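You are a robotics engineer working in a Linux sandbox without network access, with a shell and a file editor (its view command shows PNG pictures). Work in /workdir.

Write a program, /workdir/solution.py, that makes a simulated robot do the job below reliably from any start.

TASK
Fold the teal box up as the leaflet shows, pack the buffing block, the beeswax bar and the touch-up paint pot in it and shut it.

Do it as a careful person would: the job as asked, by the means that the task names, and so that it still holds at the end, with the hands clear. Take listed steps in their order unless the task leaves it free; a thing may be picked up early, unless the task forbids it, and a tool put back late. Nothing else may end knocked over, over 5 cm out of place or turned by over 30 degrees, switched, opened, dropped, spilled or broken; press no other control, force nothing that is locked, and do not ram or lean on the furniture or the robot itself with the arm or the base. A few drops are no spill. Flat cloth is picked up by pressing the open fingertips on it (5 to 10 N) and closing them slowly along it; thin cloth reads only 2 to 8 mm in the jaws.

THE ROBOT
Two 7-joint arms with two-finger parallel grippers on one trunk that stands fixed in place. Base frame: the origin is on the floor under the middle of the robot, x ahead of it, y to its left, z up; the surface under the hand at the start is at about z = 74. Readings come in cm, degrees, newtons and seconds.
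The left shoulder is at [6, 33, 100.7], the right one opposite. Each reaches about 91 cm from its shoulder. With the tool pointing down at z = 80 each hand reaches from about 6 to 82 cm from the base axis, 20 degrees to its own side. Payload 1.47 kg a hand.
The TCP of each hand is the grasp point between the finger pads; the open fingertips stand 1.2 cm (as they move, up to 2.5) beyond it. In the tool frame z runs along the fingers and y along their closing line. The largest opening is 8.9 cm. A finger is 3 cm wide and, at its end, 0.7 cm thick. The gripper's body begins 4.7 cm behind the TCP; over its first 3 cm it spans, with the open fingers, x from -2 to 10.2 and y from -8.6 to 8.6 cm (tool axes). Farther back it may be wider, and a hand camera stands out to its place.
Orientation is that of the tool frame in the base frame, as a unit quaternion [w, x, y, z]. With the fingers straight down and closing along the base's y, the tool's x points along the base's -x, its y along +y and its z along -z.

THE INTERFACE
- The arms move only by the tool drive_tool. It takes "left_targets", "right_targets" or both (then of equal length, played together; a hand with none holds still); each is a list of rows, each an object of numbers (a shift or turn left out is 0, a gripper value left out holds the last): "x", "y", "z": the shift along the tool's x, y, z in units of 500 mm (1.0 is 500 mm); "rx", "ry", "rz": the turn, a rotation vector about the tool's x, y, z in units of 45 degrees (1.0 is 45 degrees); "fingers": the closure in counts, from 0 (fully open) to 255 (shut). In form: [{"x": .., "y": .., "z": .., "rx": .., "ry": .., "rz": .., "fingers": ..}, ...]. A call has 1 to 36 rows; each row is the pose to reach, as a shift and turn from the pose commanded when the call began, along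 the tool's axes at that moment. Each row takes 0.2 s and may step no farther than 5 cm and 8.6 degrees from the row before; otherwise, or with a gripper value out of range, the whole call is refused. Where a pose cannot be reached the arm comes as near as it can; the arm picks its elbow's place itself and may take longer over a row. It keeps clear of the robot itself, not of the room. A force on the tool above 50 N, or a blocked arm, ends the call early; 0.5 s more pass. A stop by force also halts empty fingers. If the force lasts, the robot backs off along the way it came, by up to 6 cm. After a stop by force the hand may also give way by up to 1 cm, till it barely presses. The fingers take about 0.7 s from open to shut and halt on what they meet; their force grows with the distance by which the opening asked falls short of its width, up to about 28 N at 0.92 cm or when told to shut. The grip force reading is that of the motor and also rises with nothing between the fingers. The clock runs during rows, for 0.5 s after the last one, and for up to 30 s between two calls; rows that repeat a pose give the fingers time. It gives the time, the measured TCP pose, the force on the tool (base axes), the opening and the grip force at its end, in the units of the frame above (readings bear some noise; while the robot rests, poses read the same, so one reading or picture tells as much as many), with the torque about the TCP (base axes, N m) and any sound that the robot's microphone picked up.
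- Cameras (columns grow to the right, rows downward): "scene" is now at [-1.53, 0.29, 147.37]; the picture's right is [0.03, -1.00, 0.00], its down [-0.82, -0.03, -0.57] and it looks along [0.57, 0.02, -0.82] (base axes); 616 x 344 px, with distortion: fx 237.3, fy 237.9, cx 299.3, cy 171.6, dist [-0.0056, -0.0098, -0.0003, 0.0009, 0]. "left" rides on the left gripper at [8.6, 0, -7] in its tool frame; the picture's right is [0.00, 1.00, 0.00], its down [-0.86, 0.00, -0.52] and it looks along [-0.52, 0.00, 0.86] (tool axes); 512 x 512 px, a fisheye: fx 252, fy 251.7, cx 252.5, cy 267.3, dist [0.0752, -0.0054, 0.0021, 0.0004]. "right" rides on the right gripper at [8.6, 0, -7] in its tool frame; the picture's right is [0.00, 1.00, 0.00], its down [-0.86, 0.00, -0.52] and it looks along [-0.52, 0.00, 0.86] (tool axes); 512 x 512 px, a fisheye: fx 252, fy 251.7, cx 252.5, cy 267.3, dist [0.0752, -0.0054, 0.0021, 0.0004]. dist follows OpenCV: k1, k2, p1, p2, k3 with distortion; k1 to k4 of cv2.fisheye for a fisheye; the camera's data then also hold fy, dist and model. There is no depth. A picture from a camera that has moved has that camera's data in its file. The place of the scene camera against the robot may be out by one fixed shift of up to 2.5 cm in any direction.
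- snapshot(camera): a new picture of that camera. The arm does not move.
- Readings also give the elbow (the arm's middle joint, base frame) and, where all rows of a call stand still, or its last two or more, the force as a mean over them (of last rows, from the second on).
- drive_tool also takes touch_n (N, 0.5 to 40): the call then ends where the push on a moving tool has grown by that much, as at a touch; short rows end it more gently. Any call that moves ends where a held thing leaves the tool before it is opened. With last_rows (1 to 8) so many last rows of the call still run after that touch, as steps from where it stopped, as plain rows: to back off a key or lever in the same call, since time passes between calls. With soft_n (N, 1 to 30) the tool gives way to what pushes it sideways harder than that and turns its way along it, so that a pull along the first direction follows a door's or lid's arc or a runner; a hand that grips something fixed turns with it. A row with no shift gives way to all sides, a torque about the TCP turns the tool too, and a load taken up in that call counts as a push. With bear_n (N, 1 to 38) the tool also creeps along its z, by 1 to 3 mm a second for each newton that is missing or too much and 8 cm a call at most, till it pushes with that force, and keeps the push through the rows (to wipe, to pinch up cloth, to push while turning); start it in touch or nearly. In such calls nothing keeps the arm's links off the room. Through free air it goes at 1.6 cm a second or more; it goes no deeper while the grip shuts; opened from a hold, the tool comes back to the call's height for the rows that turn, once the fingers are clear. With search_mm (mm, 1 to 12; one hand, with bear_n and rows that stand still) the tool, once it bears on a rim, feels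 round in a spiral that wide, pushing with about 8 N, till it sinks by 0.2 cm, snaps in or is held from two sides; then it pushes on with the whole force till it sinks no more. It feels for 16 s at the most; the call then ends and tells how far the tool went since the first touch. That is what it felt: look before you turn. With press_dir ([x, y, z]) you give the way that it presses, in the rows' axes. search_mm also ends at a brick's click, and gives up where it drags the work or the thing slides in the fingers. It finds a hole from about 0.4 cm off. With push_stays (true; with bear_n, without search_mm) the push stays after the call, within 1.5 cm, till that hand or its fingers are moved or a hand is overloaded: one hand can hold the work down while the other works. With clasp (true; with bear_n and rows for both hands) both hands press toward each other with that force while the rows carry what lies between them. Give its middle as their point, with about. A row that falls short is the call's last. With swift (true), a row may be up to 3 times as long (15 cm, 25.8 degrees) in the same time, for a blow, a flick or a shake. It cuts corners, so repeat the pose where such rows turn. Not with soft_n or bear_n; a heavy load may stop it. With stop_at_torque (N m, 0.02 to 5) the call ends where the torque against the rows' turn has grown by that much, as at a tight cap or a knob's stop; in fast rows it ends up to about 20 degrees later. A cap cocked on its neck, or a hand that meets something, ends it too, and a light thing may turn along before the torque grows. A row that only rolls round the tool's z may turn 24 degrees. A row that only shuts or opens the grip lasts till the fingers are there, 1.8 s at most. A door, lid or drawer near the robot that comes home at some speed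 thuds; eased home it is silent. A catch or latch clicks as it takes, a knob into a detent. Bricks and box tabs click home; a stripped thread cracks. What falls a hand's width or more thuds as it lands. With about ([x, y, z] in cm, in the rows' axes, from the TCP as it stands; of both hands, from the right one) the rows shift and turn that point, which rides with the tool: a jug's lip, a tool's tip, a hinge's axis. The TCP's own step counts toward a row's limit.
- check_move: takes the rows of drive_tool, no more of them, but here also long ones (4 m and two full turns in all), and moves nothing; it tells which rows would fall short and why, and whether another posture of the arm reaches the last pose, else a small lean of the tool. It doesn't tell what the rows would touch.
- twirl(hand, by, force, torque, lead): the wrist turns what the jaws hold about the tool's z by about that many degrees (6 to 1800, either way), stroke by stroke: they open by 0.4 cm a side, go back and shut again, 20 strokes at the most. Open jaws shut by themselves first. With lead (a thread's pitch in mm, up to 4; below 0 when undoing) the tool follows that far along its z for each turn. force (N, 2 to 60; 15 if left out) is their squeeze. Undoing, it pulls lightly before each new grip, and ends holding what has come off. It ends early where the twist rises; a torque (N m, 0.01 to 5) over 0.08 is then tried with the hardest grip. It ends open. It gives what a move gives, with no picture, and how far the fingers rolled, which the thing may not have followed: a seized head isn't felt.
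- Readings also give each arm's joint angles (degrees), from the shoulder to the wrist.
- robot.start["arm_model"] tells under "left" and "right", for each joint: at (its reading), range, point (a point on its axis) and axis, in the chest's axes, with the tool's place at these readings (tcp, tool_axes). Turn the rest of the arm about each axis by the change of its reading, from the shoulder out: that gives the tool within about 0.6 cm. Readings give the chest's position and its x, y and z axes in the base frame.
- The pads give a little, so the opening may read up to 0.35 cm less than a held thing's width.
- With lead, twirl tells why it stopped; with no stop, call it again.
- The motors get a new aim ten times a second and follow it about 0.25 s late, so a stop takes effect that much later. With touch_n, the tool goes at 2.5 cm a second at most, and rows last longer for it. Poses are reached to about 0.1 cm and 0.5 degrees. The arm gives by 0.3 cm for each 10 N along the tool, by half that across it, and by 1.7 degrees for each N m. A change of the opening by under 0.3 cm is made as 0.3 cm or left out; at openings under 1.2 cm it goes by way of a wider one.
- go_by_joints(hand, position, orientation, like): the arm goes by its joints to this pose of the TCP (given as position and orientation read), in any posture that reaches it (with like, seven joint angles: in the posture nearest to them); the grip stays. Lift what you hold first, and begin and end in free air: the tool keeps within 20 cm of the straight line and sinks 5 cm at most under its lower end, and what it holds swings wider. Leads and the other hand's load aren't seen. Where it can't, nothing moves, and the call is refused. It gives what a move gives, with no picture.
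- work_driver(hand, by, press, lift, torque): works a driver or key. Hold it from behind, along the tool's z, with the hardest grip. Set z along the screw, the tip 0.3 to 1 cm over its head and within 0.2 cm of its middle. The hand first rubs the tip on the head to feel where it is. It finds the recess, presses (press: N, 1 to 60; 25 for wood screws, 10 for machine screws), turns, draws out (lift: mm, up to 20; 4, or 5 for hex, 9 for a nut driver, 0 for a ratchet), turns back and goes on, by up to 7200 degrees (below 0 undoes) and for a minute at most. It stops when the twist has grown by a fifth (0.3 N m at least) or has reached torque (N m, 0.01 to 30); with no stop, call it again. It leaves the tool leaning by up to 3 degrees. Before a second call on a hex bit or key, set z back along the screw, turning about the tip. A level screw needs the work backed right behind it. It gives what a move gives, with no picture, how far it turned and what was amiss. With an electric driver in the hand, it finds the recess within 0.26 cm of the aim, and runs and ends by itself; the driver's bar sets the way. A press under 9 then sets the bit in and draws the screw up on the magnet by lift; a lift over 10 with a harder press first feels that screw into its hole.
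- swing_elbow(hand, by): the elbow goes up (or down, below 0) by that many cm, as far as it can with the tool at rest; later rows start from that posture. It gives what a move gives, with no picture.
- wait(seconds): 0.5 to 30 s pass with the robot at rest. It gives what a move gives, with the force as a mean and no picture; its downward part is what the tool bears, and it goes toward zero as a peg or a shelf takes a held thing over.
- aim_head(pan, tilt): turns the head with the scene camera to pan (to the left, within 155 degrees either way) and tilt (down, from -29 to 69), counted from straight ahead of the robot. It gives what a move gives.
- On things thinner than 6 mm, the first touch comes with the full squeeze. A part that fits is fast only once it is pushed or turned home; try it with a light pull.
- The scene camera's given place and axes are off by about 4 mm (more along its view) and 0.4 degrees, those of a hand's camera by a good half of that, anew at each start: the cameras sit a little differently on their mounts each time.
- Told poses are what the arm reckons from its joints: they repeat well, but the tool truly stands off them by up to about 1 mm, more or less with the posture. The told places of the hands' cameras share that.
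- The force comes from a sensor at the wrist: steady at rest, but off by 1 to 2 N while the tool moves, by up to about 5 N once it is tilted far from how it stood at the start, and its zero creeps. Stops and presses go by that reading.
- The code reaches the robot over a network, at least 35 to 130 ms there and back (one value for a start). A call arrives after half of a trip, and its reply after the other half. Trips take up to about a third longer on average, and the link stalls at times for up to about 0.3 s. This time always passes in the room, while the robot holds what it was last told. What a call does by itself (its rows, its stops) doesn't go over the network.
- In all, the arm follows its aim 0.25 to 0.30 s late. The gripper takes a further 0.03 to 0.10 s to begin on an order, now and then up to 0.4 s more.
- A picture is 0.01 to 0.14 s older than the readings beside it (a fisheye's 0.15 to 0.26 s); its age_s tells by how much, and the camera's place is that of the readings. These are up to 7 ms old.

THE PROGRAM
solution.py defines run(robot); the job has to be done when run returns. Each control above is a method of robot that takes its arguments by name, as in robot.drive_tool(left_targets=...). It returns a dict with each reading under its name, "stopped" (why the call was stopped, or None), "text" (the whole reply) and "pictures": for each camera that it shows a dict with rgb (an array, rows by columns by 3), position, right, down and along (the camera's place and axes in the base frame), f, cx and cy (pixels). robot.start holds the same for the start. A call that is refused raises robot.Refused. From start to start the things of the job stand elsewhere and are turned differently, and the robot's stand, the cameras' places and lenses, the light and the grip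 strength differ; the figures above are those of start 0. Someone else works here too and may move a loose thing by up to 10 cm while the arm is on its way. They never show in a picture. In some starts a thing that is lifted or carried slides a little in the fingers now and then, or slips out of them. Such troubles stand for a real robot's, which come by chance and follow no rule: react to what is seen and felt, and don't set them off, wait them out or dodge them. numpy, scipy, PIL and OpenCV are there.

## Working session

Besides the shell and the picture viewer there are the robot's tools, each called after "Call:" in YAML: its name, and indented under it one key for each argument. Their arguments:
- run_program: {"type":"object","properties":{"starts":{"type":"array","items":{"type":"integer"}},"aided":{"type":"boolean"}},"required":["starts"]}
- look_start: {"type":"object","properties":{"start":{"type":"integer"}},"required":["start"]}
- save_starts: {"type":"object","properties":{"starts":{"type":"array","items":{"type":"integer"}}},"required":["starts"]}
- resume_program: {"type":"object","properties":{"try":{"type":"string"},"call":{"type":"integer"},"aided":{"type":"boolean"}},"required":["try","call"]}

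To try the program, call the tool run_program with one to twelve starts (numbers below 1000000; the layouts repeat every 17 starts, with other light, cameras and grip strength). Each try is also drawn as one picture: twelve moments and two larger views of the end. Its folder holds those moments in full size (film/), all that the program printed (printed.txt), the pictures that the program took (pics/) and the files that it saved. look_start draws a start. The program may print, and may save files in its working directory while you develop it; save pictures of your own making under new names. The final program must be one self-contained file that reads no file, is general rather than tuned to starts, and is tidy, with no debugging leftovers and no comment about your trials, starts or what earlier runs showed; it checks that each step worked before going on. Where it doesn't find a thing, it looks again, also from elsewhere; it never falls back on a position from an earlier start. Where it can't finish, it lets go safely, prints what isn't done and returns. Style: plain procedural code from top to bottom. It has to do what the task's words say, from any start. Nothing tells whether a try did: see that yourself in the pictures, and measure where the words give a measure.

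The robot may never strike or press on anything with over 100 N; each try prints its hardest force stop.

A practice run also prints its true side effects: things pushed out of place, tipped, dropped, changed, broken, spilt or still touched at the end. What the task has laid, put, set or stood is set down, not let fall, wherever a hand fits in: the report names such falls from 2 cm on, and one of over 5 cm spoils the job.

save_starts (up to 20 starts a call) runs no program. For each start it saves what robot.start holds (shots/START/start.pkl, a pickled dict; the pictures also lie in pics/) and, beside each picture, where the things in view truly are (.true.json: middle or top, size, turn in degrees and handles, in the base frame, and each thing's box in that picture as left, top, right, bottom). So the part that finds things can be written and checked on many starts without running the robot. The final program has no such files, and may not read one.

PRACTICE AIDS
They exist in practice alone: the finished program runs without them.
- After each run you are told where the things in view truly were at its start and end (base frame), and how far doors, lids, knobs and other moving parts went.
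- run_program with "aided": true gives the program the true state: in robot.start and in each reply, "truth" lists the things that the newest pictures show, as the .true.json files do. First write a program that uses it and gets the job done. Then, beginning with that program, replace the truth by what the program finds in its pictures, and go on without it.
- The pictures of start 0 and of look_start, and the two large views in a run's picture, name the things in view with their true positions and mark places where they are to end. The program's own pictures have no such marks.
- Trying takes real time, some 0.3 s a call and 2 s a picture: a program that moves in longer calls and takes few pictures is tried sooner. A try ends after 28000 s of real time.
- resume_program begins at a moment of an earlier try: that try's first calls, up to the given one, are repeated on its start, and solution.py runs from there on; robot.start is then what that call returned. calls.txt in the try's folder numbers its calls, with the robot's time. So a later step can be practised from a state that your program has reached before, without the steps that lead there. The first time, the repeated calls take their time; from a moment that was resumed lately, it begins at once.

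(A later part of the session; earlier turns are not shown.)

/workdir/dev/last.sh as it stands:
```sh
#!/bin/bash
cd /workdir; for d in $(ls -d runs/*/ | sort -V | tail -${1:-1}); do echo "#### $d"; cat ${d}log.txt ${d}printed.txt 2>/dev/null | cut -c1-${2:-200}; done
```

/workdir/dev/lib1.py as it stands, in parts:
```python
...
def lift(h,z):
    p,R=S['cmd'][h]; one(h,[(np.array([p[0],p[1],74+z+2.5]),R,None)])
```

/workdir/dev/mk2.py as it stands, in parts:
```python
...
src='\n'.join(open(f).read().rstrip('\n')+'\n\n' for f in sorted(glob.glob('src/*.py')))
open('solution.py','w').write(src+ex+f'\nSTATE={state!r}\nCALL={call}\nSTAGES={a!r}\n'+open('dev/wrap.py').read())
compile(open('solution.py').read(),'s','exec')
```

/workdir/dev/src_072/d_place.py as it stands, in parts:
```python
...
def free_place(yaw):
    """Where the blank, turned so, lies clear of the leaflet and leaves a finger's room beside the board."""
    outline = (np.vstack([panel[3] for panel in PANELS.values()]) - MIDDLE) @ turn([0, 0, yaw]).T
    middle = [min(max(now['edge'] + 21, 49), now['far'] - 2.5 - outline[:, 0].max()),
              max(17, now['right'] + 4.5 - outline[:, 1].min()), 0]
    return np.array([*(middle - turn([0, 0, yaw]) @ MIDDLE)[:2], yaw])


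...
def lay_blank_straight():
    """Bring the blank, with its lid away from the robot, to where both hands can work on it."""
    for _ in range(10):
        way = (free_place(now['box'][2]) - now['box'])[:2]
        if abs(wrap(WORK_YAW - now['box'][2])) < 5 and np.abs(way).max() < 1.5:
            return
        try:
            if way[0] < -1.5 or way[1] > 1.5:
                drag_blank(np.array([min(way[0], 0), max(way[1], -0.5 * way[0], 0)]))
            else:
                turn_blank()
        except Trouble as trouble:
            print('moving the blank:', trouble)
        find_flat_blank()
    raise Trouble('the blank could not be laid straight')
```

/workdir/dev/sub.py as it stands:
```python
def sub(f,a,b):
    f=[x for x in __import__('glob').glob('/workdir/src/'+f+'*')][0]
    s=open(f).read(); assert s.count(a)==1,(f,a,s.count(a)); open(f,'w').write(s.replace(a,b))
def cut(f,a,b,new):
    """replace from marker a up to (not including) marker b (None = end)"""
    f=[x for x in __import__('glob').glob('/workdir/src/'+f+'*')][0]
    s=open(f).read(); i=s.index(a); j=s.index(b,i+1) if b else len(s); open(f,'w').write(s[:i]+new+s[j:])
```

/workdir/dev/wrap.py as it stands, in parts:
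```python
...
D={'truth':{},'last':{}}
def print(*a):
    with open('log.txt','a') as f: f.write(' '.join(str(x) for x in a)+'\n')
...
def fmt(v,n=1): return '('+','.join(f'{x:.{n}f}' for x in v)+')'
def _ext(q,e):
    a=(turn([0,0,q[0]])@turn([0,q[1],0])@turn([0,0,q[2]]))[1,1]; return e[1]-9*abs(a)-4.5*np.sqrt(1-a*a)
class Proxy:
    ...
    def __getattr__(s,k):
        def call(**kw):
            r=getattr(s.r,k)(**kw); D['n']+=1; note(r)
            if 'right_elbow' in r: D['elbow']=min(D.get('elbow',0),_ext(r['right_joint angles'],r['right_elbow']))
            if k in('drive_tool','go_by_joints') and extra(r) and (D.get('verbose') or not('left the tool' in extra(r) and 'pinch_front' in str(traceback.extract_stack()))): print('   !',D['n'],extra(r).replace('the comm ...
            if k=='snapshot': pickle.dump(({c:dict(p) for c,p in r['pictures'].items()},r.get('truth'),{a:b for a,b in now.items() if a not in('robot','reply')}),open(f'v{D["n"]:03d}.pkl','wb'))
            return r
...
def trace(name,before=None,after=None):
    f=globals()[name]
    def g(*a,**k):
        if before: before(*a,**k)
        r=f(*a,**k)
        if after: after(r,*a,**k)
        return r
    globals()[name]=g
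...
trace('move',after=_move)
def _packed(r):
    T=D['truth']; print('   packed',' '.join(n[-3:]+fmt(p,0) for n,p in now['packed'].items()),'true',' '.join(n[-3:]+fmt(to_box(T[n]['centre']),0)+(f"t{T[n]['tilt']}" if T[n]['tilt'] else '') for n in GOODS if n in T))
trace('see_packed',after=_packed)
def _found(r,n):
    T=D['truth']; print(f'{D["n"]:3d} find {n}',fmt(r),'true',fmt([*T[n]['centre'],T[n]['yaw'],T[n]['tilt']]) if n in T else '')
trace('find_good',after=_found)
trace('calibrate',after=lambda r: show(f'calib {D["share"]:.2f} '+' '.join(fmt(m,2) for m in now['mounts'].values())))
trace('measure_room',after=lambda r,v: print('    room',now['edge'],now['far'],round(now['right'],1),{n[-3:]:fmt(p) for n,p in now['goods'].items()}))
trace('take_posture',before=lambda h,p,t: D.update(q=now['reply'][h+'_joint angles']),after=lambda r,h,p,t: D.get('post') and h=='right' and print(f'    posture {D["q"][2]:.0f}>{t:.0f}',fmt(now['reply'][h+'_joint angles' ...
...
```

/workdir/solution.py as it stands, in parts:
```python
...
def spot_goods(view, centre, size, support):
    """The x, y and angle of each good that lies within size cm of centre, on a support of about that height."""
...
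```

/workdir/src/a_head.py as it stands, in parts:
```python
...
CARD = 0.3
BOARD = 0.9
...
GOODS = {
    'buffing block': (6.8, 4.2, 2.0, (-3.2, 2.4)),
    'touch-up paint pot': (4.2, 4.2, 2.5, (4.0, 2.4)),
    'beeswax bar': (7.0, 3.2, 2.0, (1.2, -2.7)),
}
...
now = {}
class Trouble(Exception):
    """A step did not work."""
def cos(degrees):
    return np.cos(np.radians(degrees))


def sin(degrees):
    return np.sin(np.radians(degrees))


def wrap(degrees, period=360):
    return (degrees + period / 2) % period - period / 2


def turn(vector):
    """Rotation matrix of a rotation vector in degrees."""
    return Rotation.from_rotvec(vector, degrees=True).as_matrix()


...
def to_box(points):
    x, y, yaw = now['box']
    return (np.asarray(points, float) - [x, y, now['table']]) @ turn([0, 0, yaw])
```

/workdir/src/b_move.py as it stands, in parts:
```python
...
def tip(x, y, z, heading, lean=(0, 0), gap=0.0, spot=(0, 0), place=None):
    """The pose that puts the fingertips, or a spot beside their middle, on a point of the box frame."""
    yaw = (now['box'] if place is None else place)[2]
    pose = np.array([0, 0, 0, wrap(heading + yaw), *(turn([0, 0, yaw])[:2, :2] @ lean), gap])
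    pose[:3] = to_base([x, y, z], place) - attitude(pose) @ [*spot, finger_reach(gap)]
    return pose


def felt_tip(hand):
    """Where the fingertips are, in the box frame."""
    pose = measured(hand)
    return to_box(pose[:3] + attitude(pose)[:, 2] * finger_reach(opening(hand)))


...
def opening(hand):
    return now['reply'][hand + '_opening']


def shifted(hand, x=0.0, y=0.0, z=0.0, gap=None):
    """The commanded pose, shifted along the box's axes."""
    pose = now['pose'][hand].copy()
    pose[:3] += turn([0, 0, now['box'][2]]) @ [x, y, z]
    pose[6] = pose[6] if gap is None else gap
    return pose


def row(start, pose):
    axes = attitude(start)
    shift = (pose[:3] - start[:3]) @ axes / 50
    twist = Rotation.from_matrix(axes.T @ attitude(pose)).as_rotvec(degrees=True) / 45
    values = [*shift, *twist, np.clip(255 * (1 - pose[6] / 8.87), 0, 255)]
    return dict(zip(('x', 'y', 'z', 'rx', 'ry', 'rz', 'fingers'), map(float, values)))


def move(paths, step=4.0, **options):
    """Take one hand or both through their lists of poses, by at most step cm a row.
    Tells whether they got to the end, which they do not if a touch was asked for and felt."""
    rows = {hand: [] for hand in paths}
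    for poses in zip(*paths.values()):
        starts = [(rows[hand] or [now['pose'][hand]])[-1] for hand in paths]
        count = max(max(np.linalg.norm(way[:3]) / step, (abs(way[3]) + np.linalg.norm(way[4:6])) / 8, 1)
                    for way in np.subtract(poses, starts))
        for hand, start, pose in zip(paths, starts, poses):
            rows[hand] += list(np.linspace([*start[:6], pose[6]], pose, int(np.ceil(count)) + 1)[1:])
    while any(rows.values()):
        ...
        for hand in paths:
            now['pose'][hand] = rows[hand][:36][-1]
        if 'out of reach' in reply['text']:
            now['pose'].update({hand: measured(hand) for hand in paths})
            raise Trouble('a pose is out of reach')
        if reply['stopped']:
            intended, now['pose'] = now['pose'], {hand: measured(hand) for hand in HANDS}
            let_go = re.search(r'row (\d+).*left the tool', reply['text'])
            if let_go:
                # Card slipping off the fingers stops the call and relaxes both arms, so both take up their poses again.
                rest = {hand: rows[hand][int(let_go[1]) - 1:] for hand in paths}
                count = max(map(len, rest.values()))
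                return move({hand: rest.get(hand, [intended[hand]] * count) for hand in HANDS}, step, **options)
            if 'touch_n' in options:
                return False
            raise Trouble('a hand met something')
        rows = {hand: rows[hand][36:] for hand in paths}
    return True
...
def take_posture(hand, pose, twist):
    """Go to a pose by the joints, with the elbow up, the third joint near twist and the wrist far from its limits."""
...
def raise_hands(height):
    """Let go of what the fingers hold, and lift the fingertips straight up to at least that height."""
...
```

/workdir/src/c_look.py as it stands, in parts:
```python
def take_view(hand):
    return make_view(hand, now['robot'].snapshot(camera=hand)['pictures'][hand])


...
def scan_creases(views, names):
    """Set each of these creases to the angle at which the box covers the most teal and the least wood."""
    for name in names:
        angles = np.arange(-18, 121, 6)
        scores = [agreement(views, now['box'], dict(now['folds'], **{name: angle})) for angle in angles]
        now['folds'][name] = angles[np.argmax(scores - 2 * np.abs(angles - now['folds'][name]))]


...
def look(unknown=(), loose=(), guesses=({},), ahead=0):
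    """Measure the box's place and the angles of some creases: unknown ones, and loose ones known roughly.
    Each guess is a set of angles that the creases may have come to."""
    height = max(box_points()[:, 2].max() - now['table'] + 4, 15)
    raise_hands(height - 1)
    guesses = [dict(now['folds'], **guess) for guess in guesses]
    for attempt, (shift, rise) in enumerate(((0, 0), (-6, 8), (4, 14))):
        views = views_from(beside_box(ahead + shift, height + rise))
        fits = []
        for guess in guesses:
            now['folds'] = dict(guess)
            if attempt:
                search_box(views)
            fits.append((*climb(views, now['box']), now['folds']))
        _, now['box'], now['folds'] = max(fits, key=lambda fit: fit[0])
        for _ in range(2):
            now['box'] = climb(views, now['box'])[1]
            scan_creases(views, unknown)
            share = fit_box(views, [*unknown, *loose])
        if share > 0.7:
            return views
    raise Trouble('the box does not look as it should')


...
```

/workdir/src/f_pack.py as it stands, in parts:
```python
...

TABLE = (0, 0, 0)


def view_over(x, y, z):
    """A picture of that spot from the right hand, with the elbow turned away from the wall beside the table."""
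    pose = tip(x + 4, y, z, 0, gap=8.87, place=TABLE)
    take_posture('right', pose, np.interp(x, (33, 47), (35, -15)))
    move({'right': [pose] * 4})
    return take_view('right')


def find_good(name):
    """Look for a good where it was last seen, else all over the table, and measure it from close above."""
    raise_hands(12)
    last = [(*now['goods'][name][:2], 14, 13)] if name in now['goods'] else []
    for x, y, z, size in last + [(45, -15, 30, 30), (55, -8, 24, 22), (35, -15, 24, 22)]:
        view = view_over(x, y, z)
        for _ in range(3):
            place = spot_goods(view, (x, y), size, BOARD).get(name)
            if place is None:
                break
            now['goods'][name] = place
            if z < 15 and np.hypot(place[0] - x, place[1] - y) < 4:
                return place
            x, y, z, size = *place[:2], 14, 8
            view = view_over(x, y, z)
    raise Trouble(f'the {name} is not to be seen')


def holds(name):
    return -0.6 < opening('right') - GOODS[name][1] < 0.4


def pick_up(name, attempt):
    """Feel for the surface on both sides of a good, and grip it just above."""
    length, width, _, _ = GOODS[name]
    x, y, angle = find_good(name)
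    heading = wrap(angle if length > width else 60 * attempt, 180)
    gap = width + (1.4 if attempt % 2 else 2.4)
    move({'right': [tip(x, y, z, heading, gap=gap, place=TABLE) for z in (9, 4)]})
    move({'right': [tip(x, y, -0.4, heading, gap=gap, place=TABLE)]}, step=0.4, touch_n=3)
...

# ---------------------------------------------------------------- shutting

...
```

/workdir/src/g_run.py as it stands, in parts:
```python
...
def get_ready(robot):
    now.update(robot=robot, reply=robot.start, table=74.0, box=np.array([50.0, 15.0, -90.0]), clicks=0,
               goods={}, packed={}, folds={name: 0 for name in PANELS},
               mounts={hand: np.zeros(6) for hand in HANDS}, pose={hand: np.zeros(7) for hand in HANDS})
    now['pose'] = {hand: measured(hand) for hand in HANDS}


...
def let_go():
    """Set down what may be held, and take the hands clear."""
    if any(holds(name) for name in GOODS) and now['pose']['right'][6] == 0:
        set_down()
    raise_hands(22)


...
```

```bash
cd /workdir; python3 - <<'E'
exec(open('dev/sub.py').read())
cut('f_','TABLE = (0, 0, 0)','# ---------------------------------------------------------------- shutting','''TABLE = (0, 0, 0)
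BEFORE_BOX = -13.8
WALLS = [((0, -7.1), (17.6, 1), 0), ((-8.65, 0), (0.4, 15), 0), ((8.65, 0), (0.4, 15), 0), ((0, 17), (17.6, 20), 0)]


def view_over(x, y, z):
    """A picture of that spot from the right hand, with the elbow turned away from the wall beside the table."""
    pose = tip(x + 4, y, z, 0, gap=8.87, place=TABLE)
    take_posture('right', pose, np.interp(x, (33, 47), (35, -15)))
    move({'right': [pose] * 4})
    return take_view('right')


def find_good(name):
    """Look for a good where it was last seen, else all over the table, and measure it from close above."""
    raise_hands(12)
    last = [(*now['goods'][name][:2], 14, 13)] if name in now['goods'] else []
    for x, y, z, size in last + [(45, -15, 30, 30), (55, -8, 24, 22), (35, -15, 24, 22), (40, 8, 24, 20)]:
        for _ in range(3):
            support = CARD if np.hypot(*(now['box'][:2] - [x, y])) < 17 else BOARD
            place = spot_goods(view_over(x, y, z), (x, y), size, support).get(name)
            if place is None:
                break
            now['goods'][name] = place
            if z < 15 and np.hypot(place[0] - x, place[1] - y) < 4:
                return
            x, y, z, size = *place[:2], 14, 8
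    raise Trouble(f'the {name} is not to be seen')


def footprint(name):
    """A good as seen from above, in the box frame: middle, size and turn."""
    x, y, angle = now['goods'][name]
    return to_box([x, y, 0])[:2], GOODS[name][:2], angle - now['box'][2]


def overlap(rectangle, others):
    corners = [cv2.boxPoints(other) for other in others]
    return sum(cv2.intersectConvexConvex(cv2.boxPoints(rectangle), other)[0] for other in corners)


def choose_grip(name, misses):
    """The grip that keeps the fingers clearest of the walls and the other goods, or the next best after some misses.
    Gives its place and heading, the width gripped, and whether it is the plain one across the middle."""
    middle, (length, width), angle = footprint(name)
    others = [footprint(other) for other in now['goods'] if other != name]
    choices = [(0, heading, width) for heading in (0, -90, 45, -45)] if length == width else (
        [(shift, angle, width) for shift in (0, 1.8, -1.8)] + [(shift, angle + 90, length) for shift in (0, 0.6, -0.6)])
    grips = []
    for shift, heading, span in choices:
        spot = middle + shift * np.array([cos(heading), sin(heading)])
        crowding = overlap((spot, (3.4, span + 5.6), heading), WALLS) + overlap((spot, (3, span + 3), heading), others) / 3
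        grips.append((round(crowding), len(grips), spot, wrap(heading, 180), span, shift == 0 and span == width))
    return sorted(grips)[misses // 2 % len(grips)][2:]


def pick_up(name, misses):
    """Feel for the surface on both sides of a good, and grip it just above. Tells whether the grip is the plain one."""
    spot, heading, span, plain = choose_grip(name, misses)
    gap = min(span + (1.2 if misses % 2 else 2), 8.87)
    move({'right': [tip(*spot, z, heading, gap=gap) for z in (10, 6)]})
    move({'right': [tip(*spot, -0.4, heading, gap=gap)]}, step=0.4, touch_n=3)
    grip = tip(*spot, max(felt_tip('right')[2], 0) + 0.3, heading, gap=span)
    move({'right': [np.array([*grip[:6], gap])] * 2 + [np.array([*grip[:6], 0])] * 4})
    if not -0.6 < opening('right') - span < 0.4:
        raise Trouble('it is not between the fingers')
    return plain


def set_down():
    """Lower what the right hand holds until it is borne, and let go. Gives the fingertips' height there."""
    move({'right': [shifted('right', z=-0.3 - felt_tip('right')[2])]}, step=0.4, touch_n=4)
    height = felt_tip('right')[2]
    move({'right': [shifted('right', z=0.1, gap=min(opening('right') + 1, 8.87))] * 4})
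    move({'right': [shifted('right', z=12 - height)]}, step=3)
    return height


def carry(name, x, y):
    """Carry the good, low over the table and high over the box's walls, to a spot of the box frame, and set it down."""
    near = np.abs(felt_tip('right')[:2]).max() < 13
    path = [shifted('right', z=(7 if near else 5) - felt_tip('right')[2])]
    path += [tip(x, BEFORE_BOX, z, 0) for z in (5, 7) if not near] + [tip(x, y, 7, 0), tip(x, y, 3.8, 0)]
    width = opening('right')
    try:
        move({'right': path}, step=2.5, loaded=True)
    finally:
        now['goods'][name] = now['pose']['right'][[0, 1, 3]]
    if opening('right') < width - 1:
        raise Trouble('it slipped out of the fingers')
    if set_down() > 2:
        raise Trouble('it came down on something')


def goods_in_box():
    """Look into the box. Tells for each good that lies there whether it is at its place."""
    seen = spot_goods(look(loose=['back wall', 'lid'])[1], now['box'][:2], 9, CARD)
    now['goods'].update(seen)
    return {name: np.linalg.norm(middle - GOODS[name][3]) < 1.1 and abs(wrap(angle, 180)) * (length > width) < 12
            for name in seen for middle, (length, width), angle in [footprint(name)] if np.abs(middle).max() < 7}


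def pack_goods():
    """Put in one good after the other. One that lies in the box, but was not set down at its place, comes first.
    One that can only be gripped awkwardly is set down before the box and taken anew."""
    waiting, misses, set_in = list(GOODS), dict.fromkeys(GOODS, 0), set()
    for _ in range(24):
        name = waiting[0]
        set_in.discard(name)
        try:
            find_good(name)
            misses[name] += 1
            plain = pick_up(name, misses[name] - 1)
            misses[name] = 0
            carry(name, *(GOODS[name][3] if plain else (0, BEFORE_BOX)))
            set_in.add(name)
        except Trouble as trouble:
            print(f'packing the {name}:', trouble)
        inside = goods_in_box()
        waiting = [name for name in inside if not (inside[name] and name in set_in)]
        waiting += [name for name in GOODS if name not in inside]
        if not waiting:
            return
    raise Trouble(f'the {waiting[0]} is not at its place in the box')


''')
sub('b_','''def move(paths, step=4.0, **options):
    """Take one hand or both through their lists of poses, by at most step cm a row.
    Tells whether they got to the end, which they do not if a touch was asked for and felt."""''','''def move(paths, step=4.0, loaded=False, **options):
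    """Take one hand or both through their lists of poses, by at most step cm a row; loaded, if a good is carried.
    Tells whether they got to the end, which they do not if a touch was asked for and felt."""''')
sub('b_','''            if let_go:
''','''            if let_go and loaded:
                raise Trouble('it slipped out of the fingers')
            if let_go:
''')
sub('g_',"goods={}, packed={}, ","goods={}, ")
sub('g_',"any(holds(name) for name in GOODS) and now['pose']['right'][6] == 0","opening('right') > 2 and now['pose']['right'][6] == 0")
sub('d_',"middle = [min(max(now['edge'] + 21, 49), now['far'] - 2.5 - outline[:, 0].max()),","middle = [max(min(max(now['edge'] + 21, 49), now['far'] - 2.5 - outline[:, 0].max()), 45.5),")
sub('d_',"< 5 and np.abs(way).max() < 1.5:","< 5 and np.abs(way).max() < 1.5 and way[0] < 0.8:")
sub('c_look',"scan_creases(views, unknown)","scan_creases(views, [*unknown, *loose] if attempt else unknown)")
w=open('dev/wrap.py').read()
i=w.index('def _packed'); j=w.index("trace('calibrate'")
w=w[:i]+'''def _packed(r):
    T=D['truth']; print('   packed',' '.join(n[-3:]+'+-'[not ok]+fmt(footprint(n)[0]) for n,ok in r.items()),'true',' '.join(n[-3:]+fmt(to_box(T[n]['centre']))+(f"t{T[n]['tilt']}" if T[n]['tilt'] else '') for n in GOODS if n in T and abs(to_box(T[n]['centre'])[1])<18))
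trace('goods_in_box',after=_packed)
def _found(r,n):
    T=D['truth']; print(f'{D["n"]:3d} find {n[-3:]}',fmt(now['goods'][n]),'true',fmt([*T[n]['centre'],T[n]['yaw'],T[n]['tilt']]) if n in T else '')
trace('find_good',after=_found)
trace('choose_grip',after=lambda r,*a: r[3] or print('    grip',fmt(r[0]),round(r[1]),r[2]))
'''+w[j:]
w=w.replace("D['elbow']=min(D.get('elbow',0),_ext(","D['elbow']=0 if D['n']<2 else min(D.get('elbow',0),_ext(")
open('dev/wrap.py','w').write(w)
E
cat > /tmp/x.py <<'E'
def fix(): now['goods']['beeswax bar']=np.array([41,6,0.])
E
python3 dev/mk2.py 078_start8@316 /tmp/x.py "fix();goods_in_box()" 13:
```

```text
runs/078_start8 316
```

Call:
resume_program:
  try: "runs/078_start8"
  call: 316
  aided: true

```text
start 8: the program ran to its end; ended at 1035 s after 184 calls; force stops 0; side effects: none; picture: runs/080_start8/film.png
truly, at the start (base frame, cm): teal box middle [49.1, 13.9, 74.1], turned 24.0 degrees; buffing block middle [29.2, -27.9, 75.9], turned -76.0 degrees; teal box inside top [49.1, 14.1, 74.3], turned 24.0 degrees; beeswax bar middle [36.7, -25.3, 75.9], turned -65.0 degrees; touch-up paint pot middle [44.3, -22.6, 76.1], turned -71.0 degrees; teal box left side middle [39.0, 9.5, 74.1], turned to 0.0 degrees (shut 90.0, open 0.0); teal box back wall middle [45.2, 22.9, 74.1], turned to -0.0 degrees (shut 90.0, open 0.0); small goods board middle [36.7, -25.3, 74.4], turned -71.0 degrees; teal box left back ear middle [35.1, 18.4, 74.1], turned to 0.0 degrees (shut 90.0, open 0.0); teal box front wall middle [53.1, 4.9, 74.1], turned to -0.0 degrees (shut 90.0, open 0.0); teal box left front ear middle [43.0, 0.3, 74.1], turned to -0.0 degrees (shut 90.0, open 0.0); teal box right side middle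 [59.3, 18.4, 74.1], turned to 0.0 degrees (shut 90.0, open 0.0); teal box wall top middle [54.2, 2.4, 74.1], turned to -0.0 degrees (shut 90.0, open 0.0); teal box lid middle [41.5, 31.4, 74.1], turned to 0.0 degrees (shut 90.0, open 0.0); teal box right back ear middle [55.3, 27.3, 74.1], turned to 0.0 degrees (shut 90.0, open 0.0); teal box left lid wing middle [32.2, 27.7, 74.1], turned to 0.0 degrees (shut 90.0, open 0.0)
truly, at the end (base frame, cm): teal box wall top middle [39.9, 8.1, 79.0], turned to 84.0 degrees (shut 90.0, open 0.0); teal box lid middle [39.8, 15.9, 78.8], turned to 93.6 degrees (shut 90.0, open 0.0); teal box lid flap middle [39.9, 9.0, 76.7], turned to 86.1 degrees (shut 90.0, open 0.0); teal box inner wall middle [39.9, 8.5, 76.7], turned to 95.1 degrees (shut 90.0, open 0.0); teal box front wall middle [39.9, 7.8, 76.6], turned to 89.4 degrees (shut 90.0, open 0.0); teal box left side middle [31.2, 15.1, 76.6], turned to 91.3 degrees (shut 90.0, open 0.0); teal box right side middle [48.4, 15.3, 76.6], turned to 90.3 degrees (shut 90.0, open 0.0); teal box back wall middle [39.7, 22.8, 76.6], turned to 87.5 degrees (shut 90.0, open 0.0); small goods board middle [36.7, -25.3, 74.4], turned -71.0 degrees
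truly, parts that move: teal box left side turns from 90 (shut) to 0 (open) degrees: 0 at the start, -0.1 to 152.3 on the way, 91.3 at the end; teal box back wall turns from 90 (shut) to 0 (open) degrees: -0 at the start, -0.1 to 90.6 on the way, 87.5 at the end; teal box left back ear turns from 90 (shut) to 0 (open) degrees: 0 at the start, -50.9 to 172 on the way, 89.7 at the end; teal box front wall turns from 90 (shut) to 0 (open) degrees: -0 at the start, -0 to 90.5 on the way, 89.4 at the end; teal box left front ear turns from 90 (shut) to 0 (open) degrees: -0 at the start, -50.9 to 167.5 on the way, 89.6 at the end; teal box right side turns from 90 (shut) to 0 (open) degrees: 0 at the start, 0 to 150.6 on the way, 90.3 at the end; teal box wall top turns from 90 (shut) to 0 (open) degrees: -0 at the start, -0 to 98.7 on the way, 84 at the end; teal box lid turns from 90 (shut) to 0 (open) degrees: 0 at the start, -12.8 to 93.6 on the way, 93.6 at the end
```

```bash
cd /workdir; dev/last.sh 1
```

```text
#### runs/080_start8/
320 look 0.93 BW~40 LID~-5/-0 LS=91 RS=90 LF=90 RF=90 FW=89 WT=84 IW=95 LW=94 RW=103 FL=58
   packed pot+(3.9,2.4) ock+(-3.1,2.3) true ock(-3.1,2.4,1.3) pot(4.0,2.4,1.5) bar(1.2,-9.8,1.0)
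== 320 fix();g (40,16,0)
323 find ock (36.7,17.9,-0.5) true (36.6,18.0,75.3,0.0,0.0)
    grip (-1.2,2.2) -1 4.2
335 look 0.91 BW~40/36 LID~-6/-0 LB=91 RB=91 BW=36
   packed pot+(3.9,2.4) true ock(-1.8,-14.3,1.0) pot(4.0,2.4,1.5) bar(1.2,-9.8,1.0)
338 find pot (43.6,18.1,0.0) true (43.7,18.1,75.5,-70.0,0.0)
350 look 0.92 BW~39/36 LID~-5/-0
   packed pot+(4.1,2.2) true ock(-1.8,-14.2,1.0) pot(4.1,2.3,1.5) bar(1.2,-9.7,1.0)
353 find ock (38.4,1.3,174.0) true (38.0,1.4,75.0,-7.0,0.0)
packing the buffing block: it is not between the fingers
361 look 0.92 BW~39/36 LID~-5/-0
   packed pot+(4.1,2.2) true ock(-1.8,-14.3,1.0) pot(4.1,2.3,1.5) bar(1.2,-9.8,1.0)
364 find ock (38.3,1.3,174.0) true (38.0,1.4,75.0,-7.0,0.0)
packing the buffing block: it is not between the fingers
372 look 0.89 BW~39/36 LID~-5/-0
   packed pot+(4.1,2.2) true ock(-1.8,-14.3,1.0) pot(4.1,2.3,1.5) bar(1.2,-9.8,1.0)
375 find ock (38.3,1.3,174.0) true (38.0,1.4,75.0,-7.0,0.0)
    grip (-3.3,-14.1) -6 4.2
packing the buffing block: it is not between the fingers
383 look 0.90 BW~39/36 LID~-5/-0
   packed pot+(4.1,2.2) true ock(-1.8,-14.3,1.0) pot(4.1,2.3,1.5) bar(1.2,-9.8,1.0)
386 find ock (38.3,1.3,172.5) true (38.0,1.4,75.0,-7.0,0.0)
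    grip (-3.3,-14.1) -8 4.2
packing the buffing block: it is not between the fingers
394 look 0.90 BW~39/36 LID~-5/-0
   packed pot+(4.1,2.3) true ock(-1.9,-14.2,1.0) pot(4.1,2.3,1.5) bar(1.2,-9.8,1.0)
397 find ock (38.3,1.3,172.5) true (38.0,1.4,75.0,-7.0,0.0)
    grip (0.2,-14.5) -8 4.2
packing the buffing block: it is not between the fingers
405 look 0.90 BW~40/36 LID~-6/-0
   packed pot+(4.1,2.3) true ock(-1.9,-14.2,1.0) pot(4.1,2.3,1.5) bar(1.2,-9.8,1.0)
408 find ock (38.3,1.2,172.5) true (38.0,1.4,75.0,-7.0,0.0)
    grip (0.2,-14.6) -8 4.2
packing the buffing block: it is not between the fingers
416 look 0.89 BW~40/36 LID~-6/-0
   packed pot+(4.1,2.3) true ock(-1.9,-14.3,1.0) pot(4.1,2.3,1.5) bar(1.2,-9.8,1.0)
419 find ock (38.3,1.3,172.5) true (38.0,1.4,75.0,-7.0,0.0)
    grip (-1.6,-14.3) 82 6.8
packing the buffing block: it came down on something
431 look 0.89 BW~40/36 LID~-6/-0
   packed pot+(4.1,2.3) true ock(0.3,-14.2,2.1)t20 pot(4.1,2.3,1.5) bar(1.2,-9.8,1.0)
434 find ock (39.8,1.5,100.0) true (40.2,1.5,76.1,-89.0,20.0)
446 look 0.90 BW~40/36 LID~-6/-0
   packed pot+(4.1,2.2) ock+(-3.3,2.2) true ock(-3.4,2.3,1.3) pot(4.1,2.3,1.5) bar(1.2,-9.7,1.0)
449 find bar (41.2,6.0,-0.5) true (41.0,6.0,75.0,0.0,0.0)
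    grip (1.4,-9.7) 89 7.0
461 look 0.91 BW~38/36 LID~-3/-0
   packed pot+(4.1,2.2) ock+(-3.4,2.2) true ock(-3.4,2.3,1.3) pot(4.1,2.3,1.5) bar(-0.0,-13.7,1.0)
464 find bar (40.1,2.0,90.5) true (39.8,2.0,75.0,-90.0,0.0)
476 look 0.92 BW~39/36 LID~-4/-0
   packed bar+(1.1,-2.9) pot+(4.1,2.2) ock+(-3.3,2.2) true ock(-3.4,2.3,1.3) pot(4.1,2.3,1.5) bar(1.1,-2.8,1.3)
== 476 pack_go (40,16,0)
   ! 488 stopped in row 3 (right hand): the held thing left the tool;  (-1,2,0) (1,-2,1)
500 look 0.98 BW~87/88 LID~91/94 FL~89/86 BW=88 LID=94 FL=86
== 500 shut_bo (40,15,1)
```

```bash
cd /workdir; python3 - <<'E'
exec(open('dev/sub.py').read())
cut('f_','def overlap','def set_down','''def overlap(rectangle, others):
    return sum(cv2.intersectConvexConvex(cv2.boxPoints(rectangle), cv2.boxPoints(other))[0] for other in others)


def other_goods(name):
    return [footprint(other) for other in now['goods'] if other != name]


def choose_grip(name, misses):
    """The grip that keeps the fingers clearest of the walls and the other goods, or the next best after each miss.
    Gives its place and heading, the width gripped, the opening, and whether it is the plain one across the middle."""
    middle, (length, width), angle = footprint(name)
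    if length == width:
        choices = [(0, heading, width, play) for play in (2, 1.2) for heading in (0, -90, 45, -45)]
    else:
        choices = [(0, angle, width, play) for play in (2, 1.2)]
        choices += [choice for shift in (0, 1, -1) for choice in
                    [(0.6 * shift, angle + 90, length, 1.6), (1.8 * shift, angle, width, 1.6)]]
    grips = []
    for shift, heading, span, play in choices:
        spot = middle + shift * np.array([cos(heading), sin(heading)])
        crowding = (overlap((spot, (3.4, span + play + 3.6), heading), WALLS)
                    + overlap((spot, (3.2, span + play + 1.8), heading), other_goods(name)))
        grips.append((round(crowding), len(grips), spot, wrap(heading, 180), span, span + play, not shift and span == width))
    return sorted(grips)[misses % len(grips)][2:]


def pick_up(name, misses):
    """Feel for the surface on both sides of a good, and grip it just above. Tells whether the grip is the plain one."""
    spot, heading, span, gap, plain = choose_grip(name, misses)
    move({'right': [tip(*spot, z, heading, gap=gap) for z in (10, 6)]})
    move({'right': [tip(*spot, -0.4, heading, gap=gap)]}, step=0.4, touch_n=3)
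    grip = tip(*spot, max(felt_tip('right')[2], 0) + 0.3, heading, gap=span)
    move({'right': [np.array([*grip[:6], gap])] * 2 + [np.array([*grip[:6], 0])] * 4})
    if not -0.6 < opening('right') - span < 0.4:
        raise Trouble('it is not between the fingers')
    return plain


def free_spot(name):
    """A spot before the box with room for the fingers all round."""
    return min([(x, BEFORE_BOX) for x in (0, 7, -6, 14)], key=lambda spot: overlap((spot, (9, 9), 0), other_goods(name)))


''')
sub('f_',"if plain else (0, BEFORE_BOX)","if plain else free_spot(name)")
w=open('dev/wrap.py').read()
w=w.replace("r[3] or print","r[4] or print")
open('dev/wrap.py','w').write(w)
E
python3 dev/mk2.py 0:
```

```text
(no output)
```

Call:
run_program:
  starts: [9,11,12,13]
  aided: true

```text
start 9: the program ran to its end; ended at 723 s after 323 calls; force stops 0; side effects: none; picture: runs/081_start9/film.png
truly, at the start (base frame, cm): teal box middle [41.6, 20.5, 74.1], turned -10.0 degrees; buffing block middle [34.7, -23.8, 75.9], turned -35.0 degrees; teal box inside top [41.6, 20.7, 74.3], turned -10.0 degrees; beeswax bar middle [38.7, -16.8, 75.9], turned -24.0 degrees; touch-up paint pot middle [42.6, -9.9, 76.1], turned -30.0 degrees; teal box back wall middle [43.3, 30.2, 74.1], turned to -0.0 degrees (shut 90.0, open 0.0); small goods board middle [38.7, -16.8, 74.4], turned -30.0 degrees; teal box left side middle [30.7, 22.5, 74.1], turned to 0.0 degrees (shut 90.0, open 0.0); teal box front wall middle [39.9, 10.9, 74.1], turned to -0.0 degrees (shut 90.0, open 0.0); teal box right side middle [52.5, 18.6, 74.1], turned to 0.0 degrees (shut 90.0, open 0.0); teal box left back ear middle [32.4, 32.1, 74.1], turned to 0.0 degrees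 (shut 90.0, open 0.0); teal box wall top middle [39.4, 8.2, 74.1], turned to -0.0 degrees (shut 90.0, open 0.0); teal box right back ear middle [54.2, 28.2, 74.1], turned to 0.0 degrees (shut 90.0, open 0.0); teal box left front ear middle [29.0, 12.6, 74.1], turned to -0.0 degrees (shut 90.0, open 0.0); teal box right front ear middle [50.7, 8.8, 74.1], turned to -0.0 degrees (shut 90.0, open 0.0); teal box inner wall middle [38.9, 5.5, 74.1], turned to 0.0 degrees (shut 90.0, open 0.0)
truly, at the end (base frame, cm): teal box wall top middle [39.9, 9.8, 79.0], turned to 85.5 degrees (shut 90.0, open 0.0); teal box lid middle [39.9, 17.6, 78.8], turned to 93.6 degrees (shut 90.0, open 0.0); teal box lid flap middle [39.9, 10.6, 76.7], turned to 86.1 degrees (shut 90.0, open 0.0); teal box inner wall middle [39.9, 10.2, 76.6], turned to 93.6 degrees (shut 90.0, open 0.0); teal box front wall middle [39.9, 9.5, 76.6], turned to 89.4 degrees (shut 90.0, open 0.0); teal box right side middle [48.5, 16.9, 76.6], turned to 91.4 degrees (shut 90.0, open 0.0); teal box left side middle [31.3, 17.0, 76.6], turned to 91.4 degrees (shut 90.0, open 0.0); teal box back wall middle [40.0, 24.4, 76.6], turned to 87.5 degrees (shut 90.0, open 0.0); small goods board middle [38.7, -16.8, 74.4], turned -30.0 degrees
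truly, parts that move: teal box back wall turns from 90 (shut) to 0 (open) degrees: -0 at the start, -0.2 to 90.6 on the way, 87.5 at the end; teal box left side turns from 90 (shut) to 0 (open) degrees: 0 at the start, -0.1 to 153.3 on the way, 91.4 at the end; teal box front wall turns from 90 (shut) to 0 (open) degrees: -0 at the start, -0 to 90.5 on the way, 89.4 at the end; teal box right side turns from 90 (shut) to 0 (open) degrees: 0 at the start, -0.1 to 152.5 on the way, 91.4 at the end; teal box left back ear turns from 90 (shut) to 0 (open) degrees: 0 at the start, -54.5 to 172 on the way, 89.5 at the end; teal box wall top turns from 90 (shut) to 0 (open) degrees: -0 at the start, -0 to 99 on the way, 85.5 at the end; teal box right back ear turns from 90 (shut) to 0 (open) degrees: 0 at the start, -51.7 to 172 on the way, 89.5 at the end; teal box left front ear turns from 90 (shut) to 0 (open) degrees: -0 at the start, -54.5 to 167.6 on the way, 89.6 at the end

start 11: the program ran to its end; ended at 697 s after 320 calls; force stops 0; side effects: none; picture: runs/081_start11/film.png
truly, at the start (base frame, cm): teal box middle [44.6, 9.3, 74.1], turned -98.0 degrees; buffing block middle [51.2, -14.4, 75.9], turned -176.0 degrees; teal box inside top [44.8, 9.3, 74.3], turned -98.0 degrees; beeswax bar middle [52.5, -22.3, 75.9], turned -165.0 degrees; touch-up paint pot middle [53.8, -30.2, 76.1], turned -171.0 degrees; small goods board middle [52.5, -22.3, 74.4], turned -171.0 degrees; teal box left side middle [46.2, 20.3, 74.1], turned to 0.0 degrees (shut 90.0, open 0.0); teal box back wall middle [54.3, 7.9, 74.1], turned to -0.0 degrees (shut 90.0, open 0.0); teal box front wall middle [34.9, 10.7, 74.1], turned to -0.0 degrees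 (shut 90.0, open 0.0); teal box right side middle [43.0, -1.6, 74.1], turned to 0.0 degrees (shut 90.0, open 0.0); teal box wall top middle [32.2, 11.1, 74.1], turned to -0.0 degrees (shut 90.0, open 0.0); teal box left back ear middle [55.9, 18.8, 74.1], turned to 0.0 degrees (shut 90.0, open 0.0); teal box left front ear middle [36.3, 21.7, 74.1], turned to -0.0 degrees (shut 90.0, open 0.0); teal box inner wall middle [29.5, 11.5, 74.1], turned to 0.0 degrees (shut 90.0, open 0.0); teal box right back ear middle [52.7, -3.0, 74.1], turned to 0.0 degrees (shut 90.0, open 0.0); teal box right front ear middle [33.1, -0.2, 74.1], turned to -0.0 degrees (shut 90.0, open 0.0)
truly, at the end (base frame, cm): teal box wall top middle [39.9, 8.7, 79.0], turned to 85.8 degrees (shut 90.0, open 0.0); teal box lid middle [39.9, 16.5, 78.9], turned to 93.2 degrees (shut 90.0, open 0.0); teal box lid flap middle [39.9, 9.6, 76.8], turned to 86.5 degrees (shut 90.0, open 0.0); teal box inner wall middle [39.9, 9.1, 76.6], turned to 93.3 degrees (shut 90.0, open 0.0); teal box front wall middle [39.9, 8.4, 76.6], turned to 89.4 degrees (shut 90.0, open 0.0); teal box left lid wing middle [31.8, 16.3, 77.0], turned to 93.9 degrees (shut 90.0, open 0.0); teal box right side middle [48.5, 15.8, 76.6], turned to 90.6 degrees (shut 90.0, open 0.0); teal box left side middle [31.3, 15.9, 76.6], turned to 89.9 degrees (shut 90.0, open 0.0); teal box back wall middle [40.0, 23.4, 76.6], turned to 87.5 degrees (shut 90.0, open 0.0); small goods board middle [52.5, -22.3, 74.4], turned -171.0 degrees
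truly, parts that move: teal box left side turns from 90 (shut) to 0 (open) degrees: 0 at the start, -0.1 to 149.4 on the way, 89.9 at the end; teal box back wall turns from 90 (shut) to 0 (open) degrees: -0 at the start, -0.3 to 90.6 on the way, 87.5 at the end; teal box front wall turns from 90 (shut) to 0 (open) degrees: -0 at the start, -0 to 90.5 on the way, 89.4 at the end; teal box right side turns from 90 (shut) to 0 (open) degrees: 0 at the start, -0.1 to 150.9 on the way, 90.6 at the end; teal box wall top turns from 90 (shut) to 0 (open) degrees: -0 at the start, -0 to 98.3 on the way, 85.8 at the end; teal box left back ear turns from 90 (shut) to 0 (open) degrees: 0 at the start, -39.9 to 172 on the way, 89.4 at the end; teal box left front ear turns from 90 (shut) to 0 (open) degrees: -0 at the start, -39.9 to 169.4 on the way, 89.6 at the end; teal box inner wall turns from 90 (shut) to 0 (open) degrees: 0 at the start, 0 to 108.8 on the way, 93.3 at the end

start 12: the program ran to its end; ended at 758 s after 338 calls; force stops 0; side effects: none; picture: runs/081_start12/film.png
truly, at the start (base frame, cm): teal box middle [52.6, 18.2, 74.1], turned 26.0 degrees; buffing block middle [44.7, -11.4, 75.9], turned 140.0 degrees; teal box inside top [52.5, 18.4, 74.3], turned 26.0 degrees; beeswax bar middle [40.0, -17.9, 75.9], turned 151.0 degrees; touch-up paint pot middle [35.4, -24.5, 76.1], turned 145.0 degrees; small goods board middle [40.0, -17.9, 74.4], turned 145.0 degrees; teal box left back ear middle [38.4, 22.1, 74.1], turned to 0.0 degrees (shut 90.0, open 0.0); teal box left side middle [42.7, 13.3, 74.1], turned to 0.0 degrees (shut 90.0, open 0.0); teal box back wall middle [48.2, 27.0, 74.1], turned to -0.0 degrees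 (shut 90.0, open 0.0); teal box left lid wing middle [35.0, 31.2, 74.1], turned to 0.0 degrees (shut 90.0, open 0.0); teal box lid middle [44.1, 35.4, 74.1], turned to 0.0 degrees (shut 90.0, open 0.0); teal box left front ear middle [47.1, 4.3, 74.1], turned to -0.0 degrees (shut 90.0, open 0.0); teal box front wall middle [57.0, 9.4, 74.1], turned to -0.0 degrees (shut 90.0, open 0.0); teal box right back ear middle [58.2, 31.9, 74.1], turned to 0.0 degrees (shut 90.0, open 0.0); teal box right side middle [62.5, 23.1, 74.1], turned to 0.0 degrees (shut 90.0, open 0.0); teal box wall top middle [58.2, 6.9, 74.1], turned to -0.0 degrees (shut 90.0, open 0.0)
truly, at the end (base frame, cm): teal box wall top middle [39.9, 8.7, 79.0], turned to 83.7 degrees (shut 90.0, open 0.0); teal box lid middle [40.0, 16.5, 78.8], turned to 93.4 degrees (shut 90.0, open 0.0); teal box lid flap middle [39.9, 9.5, 76.8], turned to 86.3 degrees (shut 90.0, open 0.0); teal box inner wall middle [39.9, 9.1, 76.7], turned to 95.4 degrees (shut 90.0, open 0.0); teal box front wall middle [39.9, 8.4, 76.6], turned to 89.4 degrees (shut 90.0, open 0.0); teal box left lid wing middle [31.9, 16.3, 77.0], turned to 93.8 degrees (shut 90.0, open 0.0); teal box right side middle [48.6, 15.7, 76.6], turned to 90.4 degrees (shut 90.0, open 0.0); teal box left side middle [31.4, 15.9, 76.6], turned to 91.3 degrees (shut 90.0, open 0.0); teal box back wall middle [40.1, 23.3, 76.6], turned to 87.5 degrees (shut 90.0, open 0.0); small goods board middle [40.0, -17.9, 74.4], turned 145.0 degrees; care kit box leaflet middle [82.7, 1.9, 87.3], turned -86.0 degrees
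truly, parts that move: teal box left back ear turns from 90 (shut) to 0 (open) degrees: 0 at the start, -50.9 to 172 on the way, 89.5 at the end; teal box left side turns from 90 (shut) to 0 (open) degrees: 0 at the start, -0.1 to 152.3 on the way, 91.3 at the end; teal box back wall turns from 90 (shut) to 0 (open) degrees: -0 at the start, -0.2 to 90.6 on the way, 87.5 at the end; teal box left lid wing turns from 90 (shut) to 0 (open) degrees: 0 at the start, 0 to 172 on the way, 93.8 at the end; teal box lid turns from 90 (shut) to 0 (open) degrees: 0 at the start, -21.2 to 93.4 on the way, 93.4 at the end; teal box left front ear turns from 90 (shut) to 0 (open) degrees: -0 at the start, -50.9 to 171.5 on the way, 89.6 at the end; teal box front wall turns from 90 (shut) to 0 (open) degrees: -0 at the start, -0.1 to 90.6 on the way, 89.4 at the end; teal box right back ear turns from 90 (shut) to 0 (open) degrees: 0 at the start, -44.4 to 172 on the way, 89.4 at the end

start 13: the program ran to its end; ended at 688 s after 318 calls; force stops 0; side effects: none; picture: runs/081_start13/film.png
truly, at the start (base frame, cm): teal box middle [41.1, 16.0, 74.1], turned -113.0 degrees; buffing block middle [54.2, -10.2, 75.9], turned 142.0 degrees; teal box inside top [41.2, 15.9, 74.3], turned -113.0 degrees; beeswax bar middle [49.8, -16.9, 75.9], turned 153.0 degrees; touch-up paint pot middle [45.4, -23.6, 76.1], turned 147.0 degrees; small goods board middle [49.8, -16.9, 74.4], turned 147.0 degrees; teal box right side middle [36.8, 5.8, 74.1], turned to 0.0 degrees (shut 90.0, open 0.0); teal box front wall middle [32.0, 19.8, 74.1], turned to -0.0 degrees (shut 90.0, open 0.0); teal box right front ear middle [27.6, 9.7, 74.1], turned to -0.0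 degrees (shut 90.0, open 0.0); teal box wall top middle [29.5, 20.8, 74.1], turned to -0.0 degrees (shut 90.0, open 0.0); teal box back wall middle [50.1, 12.1, 74.1], turned to -0.0 degrees (shut 90.0, open 0.0); teal box right back ear middle [45.8, 2.0, 74.1], turned to 0.0 degrees (shut 90.0, open 0.0); teal box inner wall middle [27.0, 21.9, 74.1], turned to 0.0 degrees (shut 90.0, open 0.0); teal box left side middle [45.4, 26.1, 74.1], turned to 0.0 degrees (shut 90.0, open 0.0); teal box left front ear middle [36.2, 30.0, 74.1], turned to -0.0 degrees (shut 90.0, open 0.0); teal box right lid wing middle [55.1, -0.8, 74.1], turned to 0.0 degrees (shut 90.0, open 0.0)
truly, at the end (base frame, cm): teal box wall top middle [39.9, 9.4, 79.0], turned to 82.9 degrees (shut 90.0, open 0.0); teal box lid middle [39.8, 17.3, 78.9], turned to 92.9 degrees (shut 90.0, open 0.0); teal box lid flap middle [39.9, 10.3, 76.9], turned to 86.7 degrees (shut 90.0, open 0.0); teal box inner wall middle [39.9, 9.8, 76.7], turned to 96.2 degrees (shut 90.0, open 0.0); teal box front wall middle [39.9, 9.1, 76.6], turned to 89.4 degrees (shut 90.0, open 0.0); teal box left side middle [31.2, 16.5, 76.6], turned to 91.4 degrees (shut 90.0, open 0.0); teal box right side middle [48.5, 16.6, 76.6], turned to 90.5 degrees (shut 90.0, open 0.0); teal box back wall middle [39.7, 24.1, 76.6], turned to 87.4 degrees (shut 90.0, open 0.0); small goods board middle [49.8, -16.9, 74.4], turned 147.0 degrees
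truly, parts that move: teal box right side turns from 90 (shut) to 0 (open) degrees: 0 at the start, -0.1 to 150.9 on the way, 90.5 at the end; teal box front wall turns from 90 (shut) to 0 (open) degrees: -0 at the start, -0 to 90.5 on the way, 89.4 at the end; teal box right front ear turns from 90 (shut) to 0 (open) degrees: -0 at the start, -45.8 to 170 on the way, 89.6 at the end; teal box wall top turns from 90 (shut) to 0 (open) degrees: -0 at the start, -0 to 98.8 on the way, 82.9 at the end; teal box back wall turns from 90 (shut) to 0 (open) degrees: -0 at the start, -0.3 to 90.6 on the way, 87.4 at the end; teal box right back ear turns from 90 (shut) to 0 (open) degrees: 0 at the start, -45.8 to 172 on the way, 89.4 at the end; teal box inner wall turns from 90 (shut) to 0 (open) degrees: 0 at the start, -0.4 to 110.3 on the way, 96.2 at the end; teal box left side turns from 90 (shut) to 0 (open) degrees: 0 at the start, -0.1 to 153 on the way, 91.4 at the end
```

```bash
cd /workdir; sed -i 's|for a,b in re.findall(r.~(-?\\d+)/(-?\\d+).,x))|for a,b in re.findall(r"(?<!BW)~(-?\\d+)/(-?\\d+)",x))|' dev/brief.py; dev/brief.py 4
```

```text
#### 081_start9
    room 19.0 69.0 -1.9 {'ock': '(34.7,-23.9,145.0)', 'bar': '(38.7,-16.9,156.5)', 'pot': '(42.7,-9.9,0.0)'}
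== 25 survey( (42,21,-10) elbow=-44
246 find ock (34.7,-23.8,145.0) true (34.7,-23.8,75.9,-35.0,0.0)
259 look 0.95 BW~38/35 LID~-4/-0 BW=35
   packed ock+(-3.4,2.3) true ock(-3.3,2.3,1.3)
262 find pot (42.5,-9.9,0.0) true (42.6,-9.9,76.1,-30.0,0.0)
packing the touch-up paint pot: it is not between the fingers
270 look 0.92 BW~38/35 LID~-4/-0
   packed ock+(-3.4,2.3) true ock(-3.3,2.4,1.3)
273 find pot (41.0,-12.4,0.0) true (41.1,-12.5,76.1,-29.0,0.0)
285 look 0.93 BW~39/35 LID~-6/-0
   packed pot+(3.7,2.3) ock+(-3.4,2.3) true ock(-3.3,2.4,1.3) pot(3.8,2.4,1.5)
288 find bar (38.6,-16.8,156.5) true (38.7,-16.8,75.9,-24.0,0.0)
300 look 0.93 BW~39/35 LID~-5/-0
   packed bar+(1.2,-2.7) pot+(3.6,2.4) ock+(-3.4,2.3) true ock(-3.4,2.4,1.3) pot(3.7,2.4,1.5) bar(1.3,-2.7,1.3)
== 300 pack_go (40,17,-0)
323 look 0.99 BW~87/88 LID~92/94 FL~88/86 RB=90 BW=88 LID=94 FL=86
marks 1@25 2@41 3@58 4@74 5@91 6@107 7@121 8@157 9@185 10@201 11@212 12@230 13@243 14@300 15@323
#### 081_start11
    room 19.0 79.0 -6.6 {'pot': '(53.6,-30.3,0.0)', 'bar': '(52.4,-22.4,15.5)', 'ock': '(51.1,-14.6,4.5)'}
== 22 survey( (45,9,-98) elbow=-44
== 46 lay_bla (43,16,-83) elbow=-44
320 look 0.98 BW~87/88 LID~91/93 FL~89/86 RB=90 BW=88 LID=93 FL=86
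marks 1@22 2@46 3@62 4@78 5@96 6@113 7@130 8@166 9@194 10@210 11@221 12@239 13@252 14@297 15@320
#### 081_start12
    room 19.0 72.0 -3.7 {'pot': '(35.2,-24.5,0.0)', 'bar': '(39.9,-18.0,151.5)', 'ock': '(44.5,-11.7,140.0)'}
== 24 survey( (53,18,26) elbow=-44
== 52 lay_bla (39,16,-82) elbow=-45
133 look 0.97 FW~-2/0 WT~6/7 IW~7/-1 WT=7 off=(0.0,-0.2,0.1),0.3,t0
148 look 0.91 FW~20/22 WT~7/10 IW~8/0 FW=22 WT=10
== 148 raise_f (38,16,-80)
338 look 0.98 BW~86/88 LID~91/93 FL~89/86 LB=90 RB=89 BW=88 LID=93 FL=86
marks 1@24 2@52 3@69 4@85 5@102 6@119 7@148 8@183 9@211 10@228 11@239 12@257 13@270 14@315 15@338
#### 081_start13
    room 18.5 74.0 -2.4 {'pot': '(45.2,-23.8,0.0)', 'bar': '(49.6,-17.0,153.0)', 'ock': '(54.0,-10.4,142.0)'}
== 23 survey( (41,16,-113) elbow=-44
== 47 lay_bla (41,17,-82) elbow=-45
 96 look 0.93 LF~84/88 LB~84/91 LS~141/92 LF=88 LB=91 off=(0.1,0.2,0.1),-0.1,t0
== 96 fold_ea (41,17,-81)
128 look 0.81 FW~22/22 WT~6/10 IW~6/0 FW=22 WT=10
== 128 raise_f (41,17,-80)
250 look 0.82 BW~42/-0 LID~-11/-7 FL~61/61 LID=-7 LW=94
== 250 raise_b (40,17,0)
253 find ock (54.1,-10.1,142.0) true (54.2,-10.2,75.9,142.0,0.0)
265 look 0.88 BW~43/39 LID~-12/-7 BW=39
   packed ock+(-3.5,2.3) true ock(-3.3,2.3,1.3)
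268 find pot (45.3,-23.5,0.0) true (45.4,-23.6,76.1,147.0,0.0)
280 look 0.85 BW~42/39 LID~-12/-7
   packed pot+(3.9,2.5) ock+(-3.5,2.3) true ock(-3.3,2.3,1.3) pot(4.1,2.4,1.5)
283 find bar (49.7,-16.8,153.0) true (49.8,-16.9,75.9,153.0,0.0)
295 look 0.84 BW~42/39 LID~-12/-7
   packed bar+(1.2,-2.7) pot+(4.0,2.5) ock+(-3.5,2.3) true ock(-3.3,2.3,1.3) pot(4.1,2.4,1.5) bar(1.5,-2.7,1.3)
== 295 pack_go (40,17,0)
318 look 0.97 BW~86/87 LID~92/93 FL~89/87 RB=89 BW=87 LID=93 FL=87
marks 1@23 2@47 3@63 4@79 5@96 6@113 7@128 8@163 9@191 10@208 11@218 12@237 13@250 14@295 15@318
```

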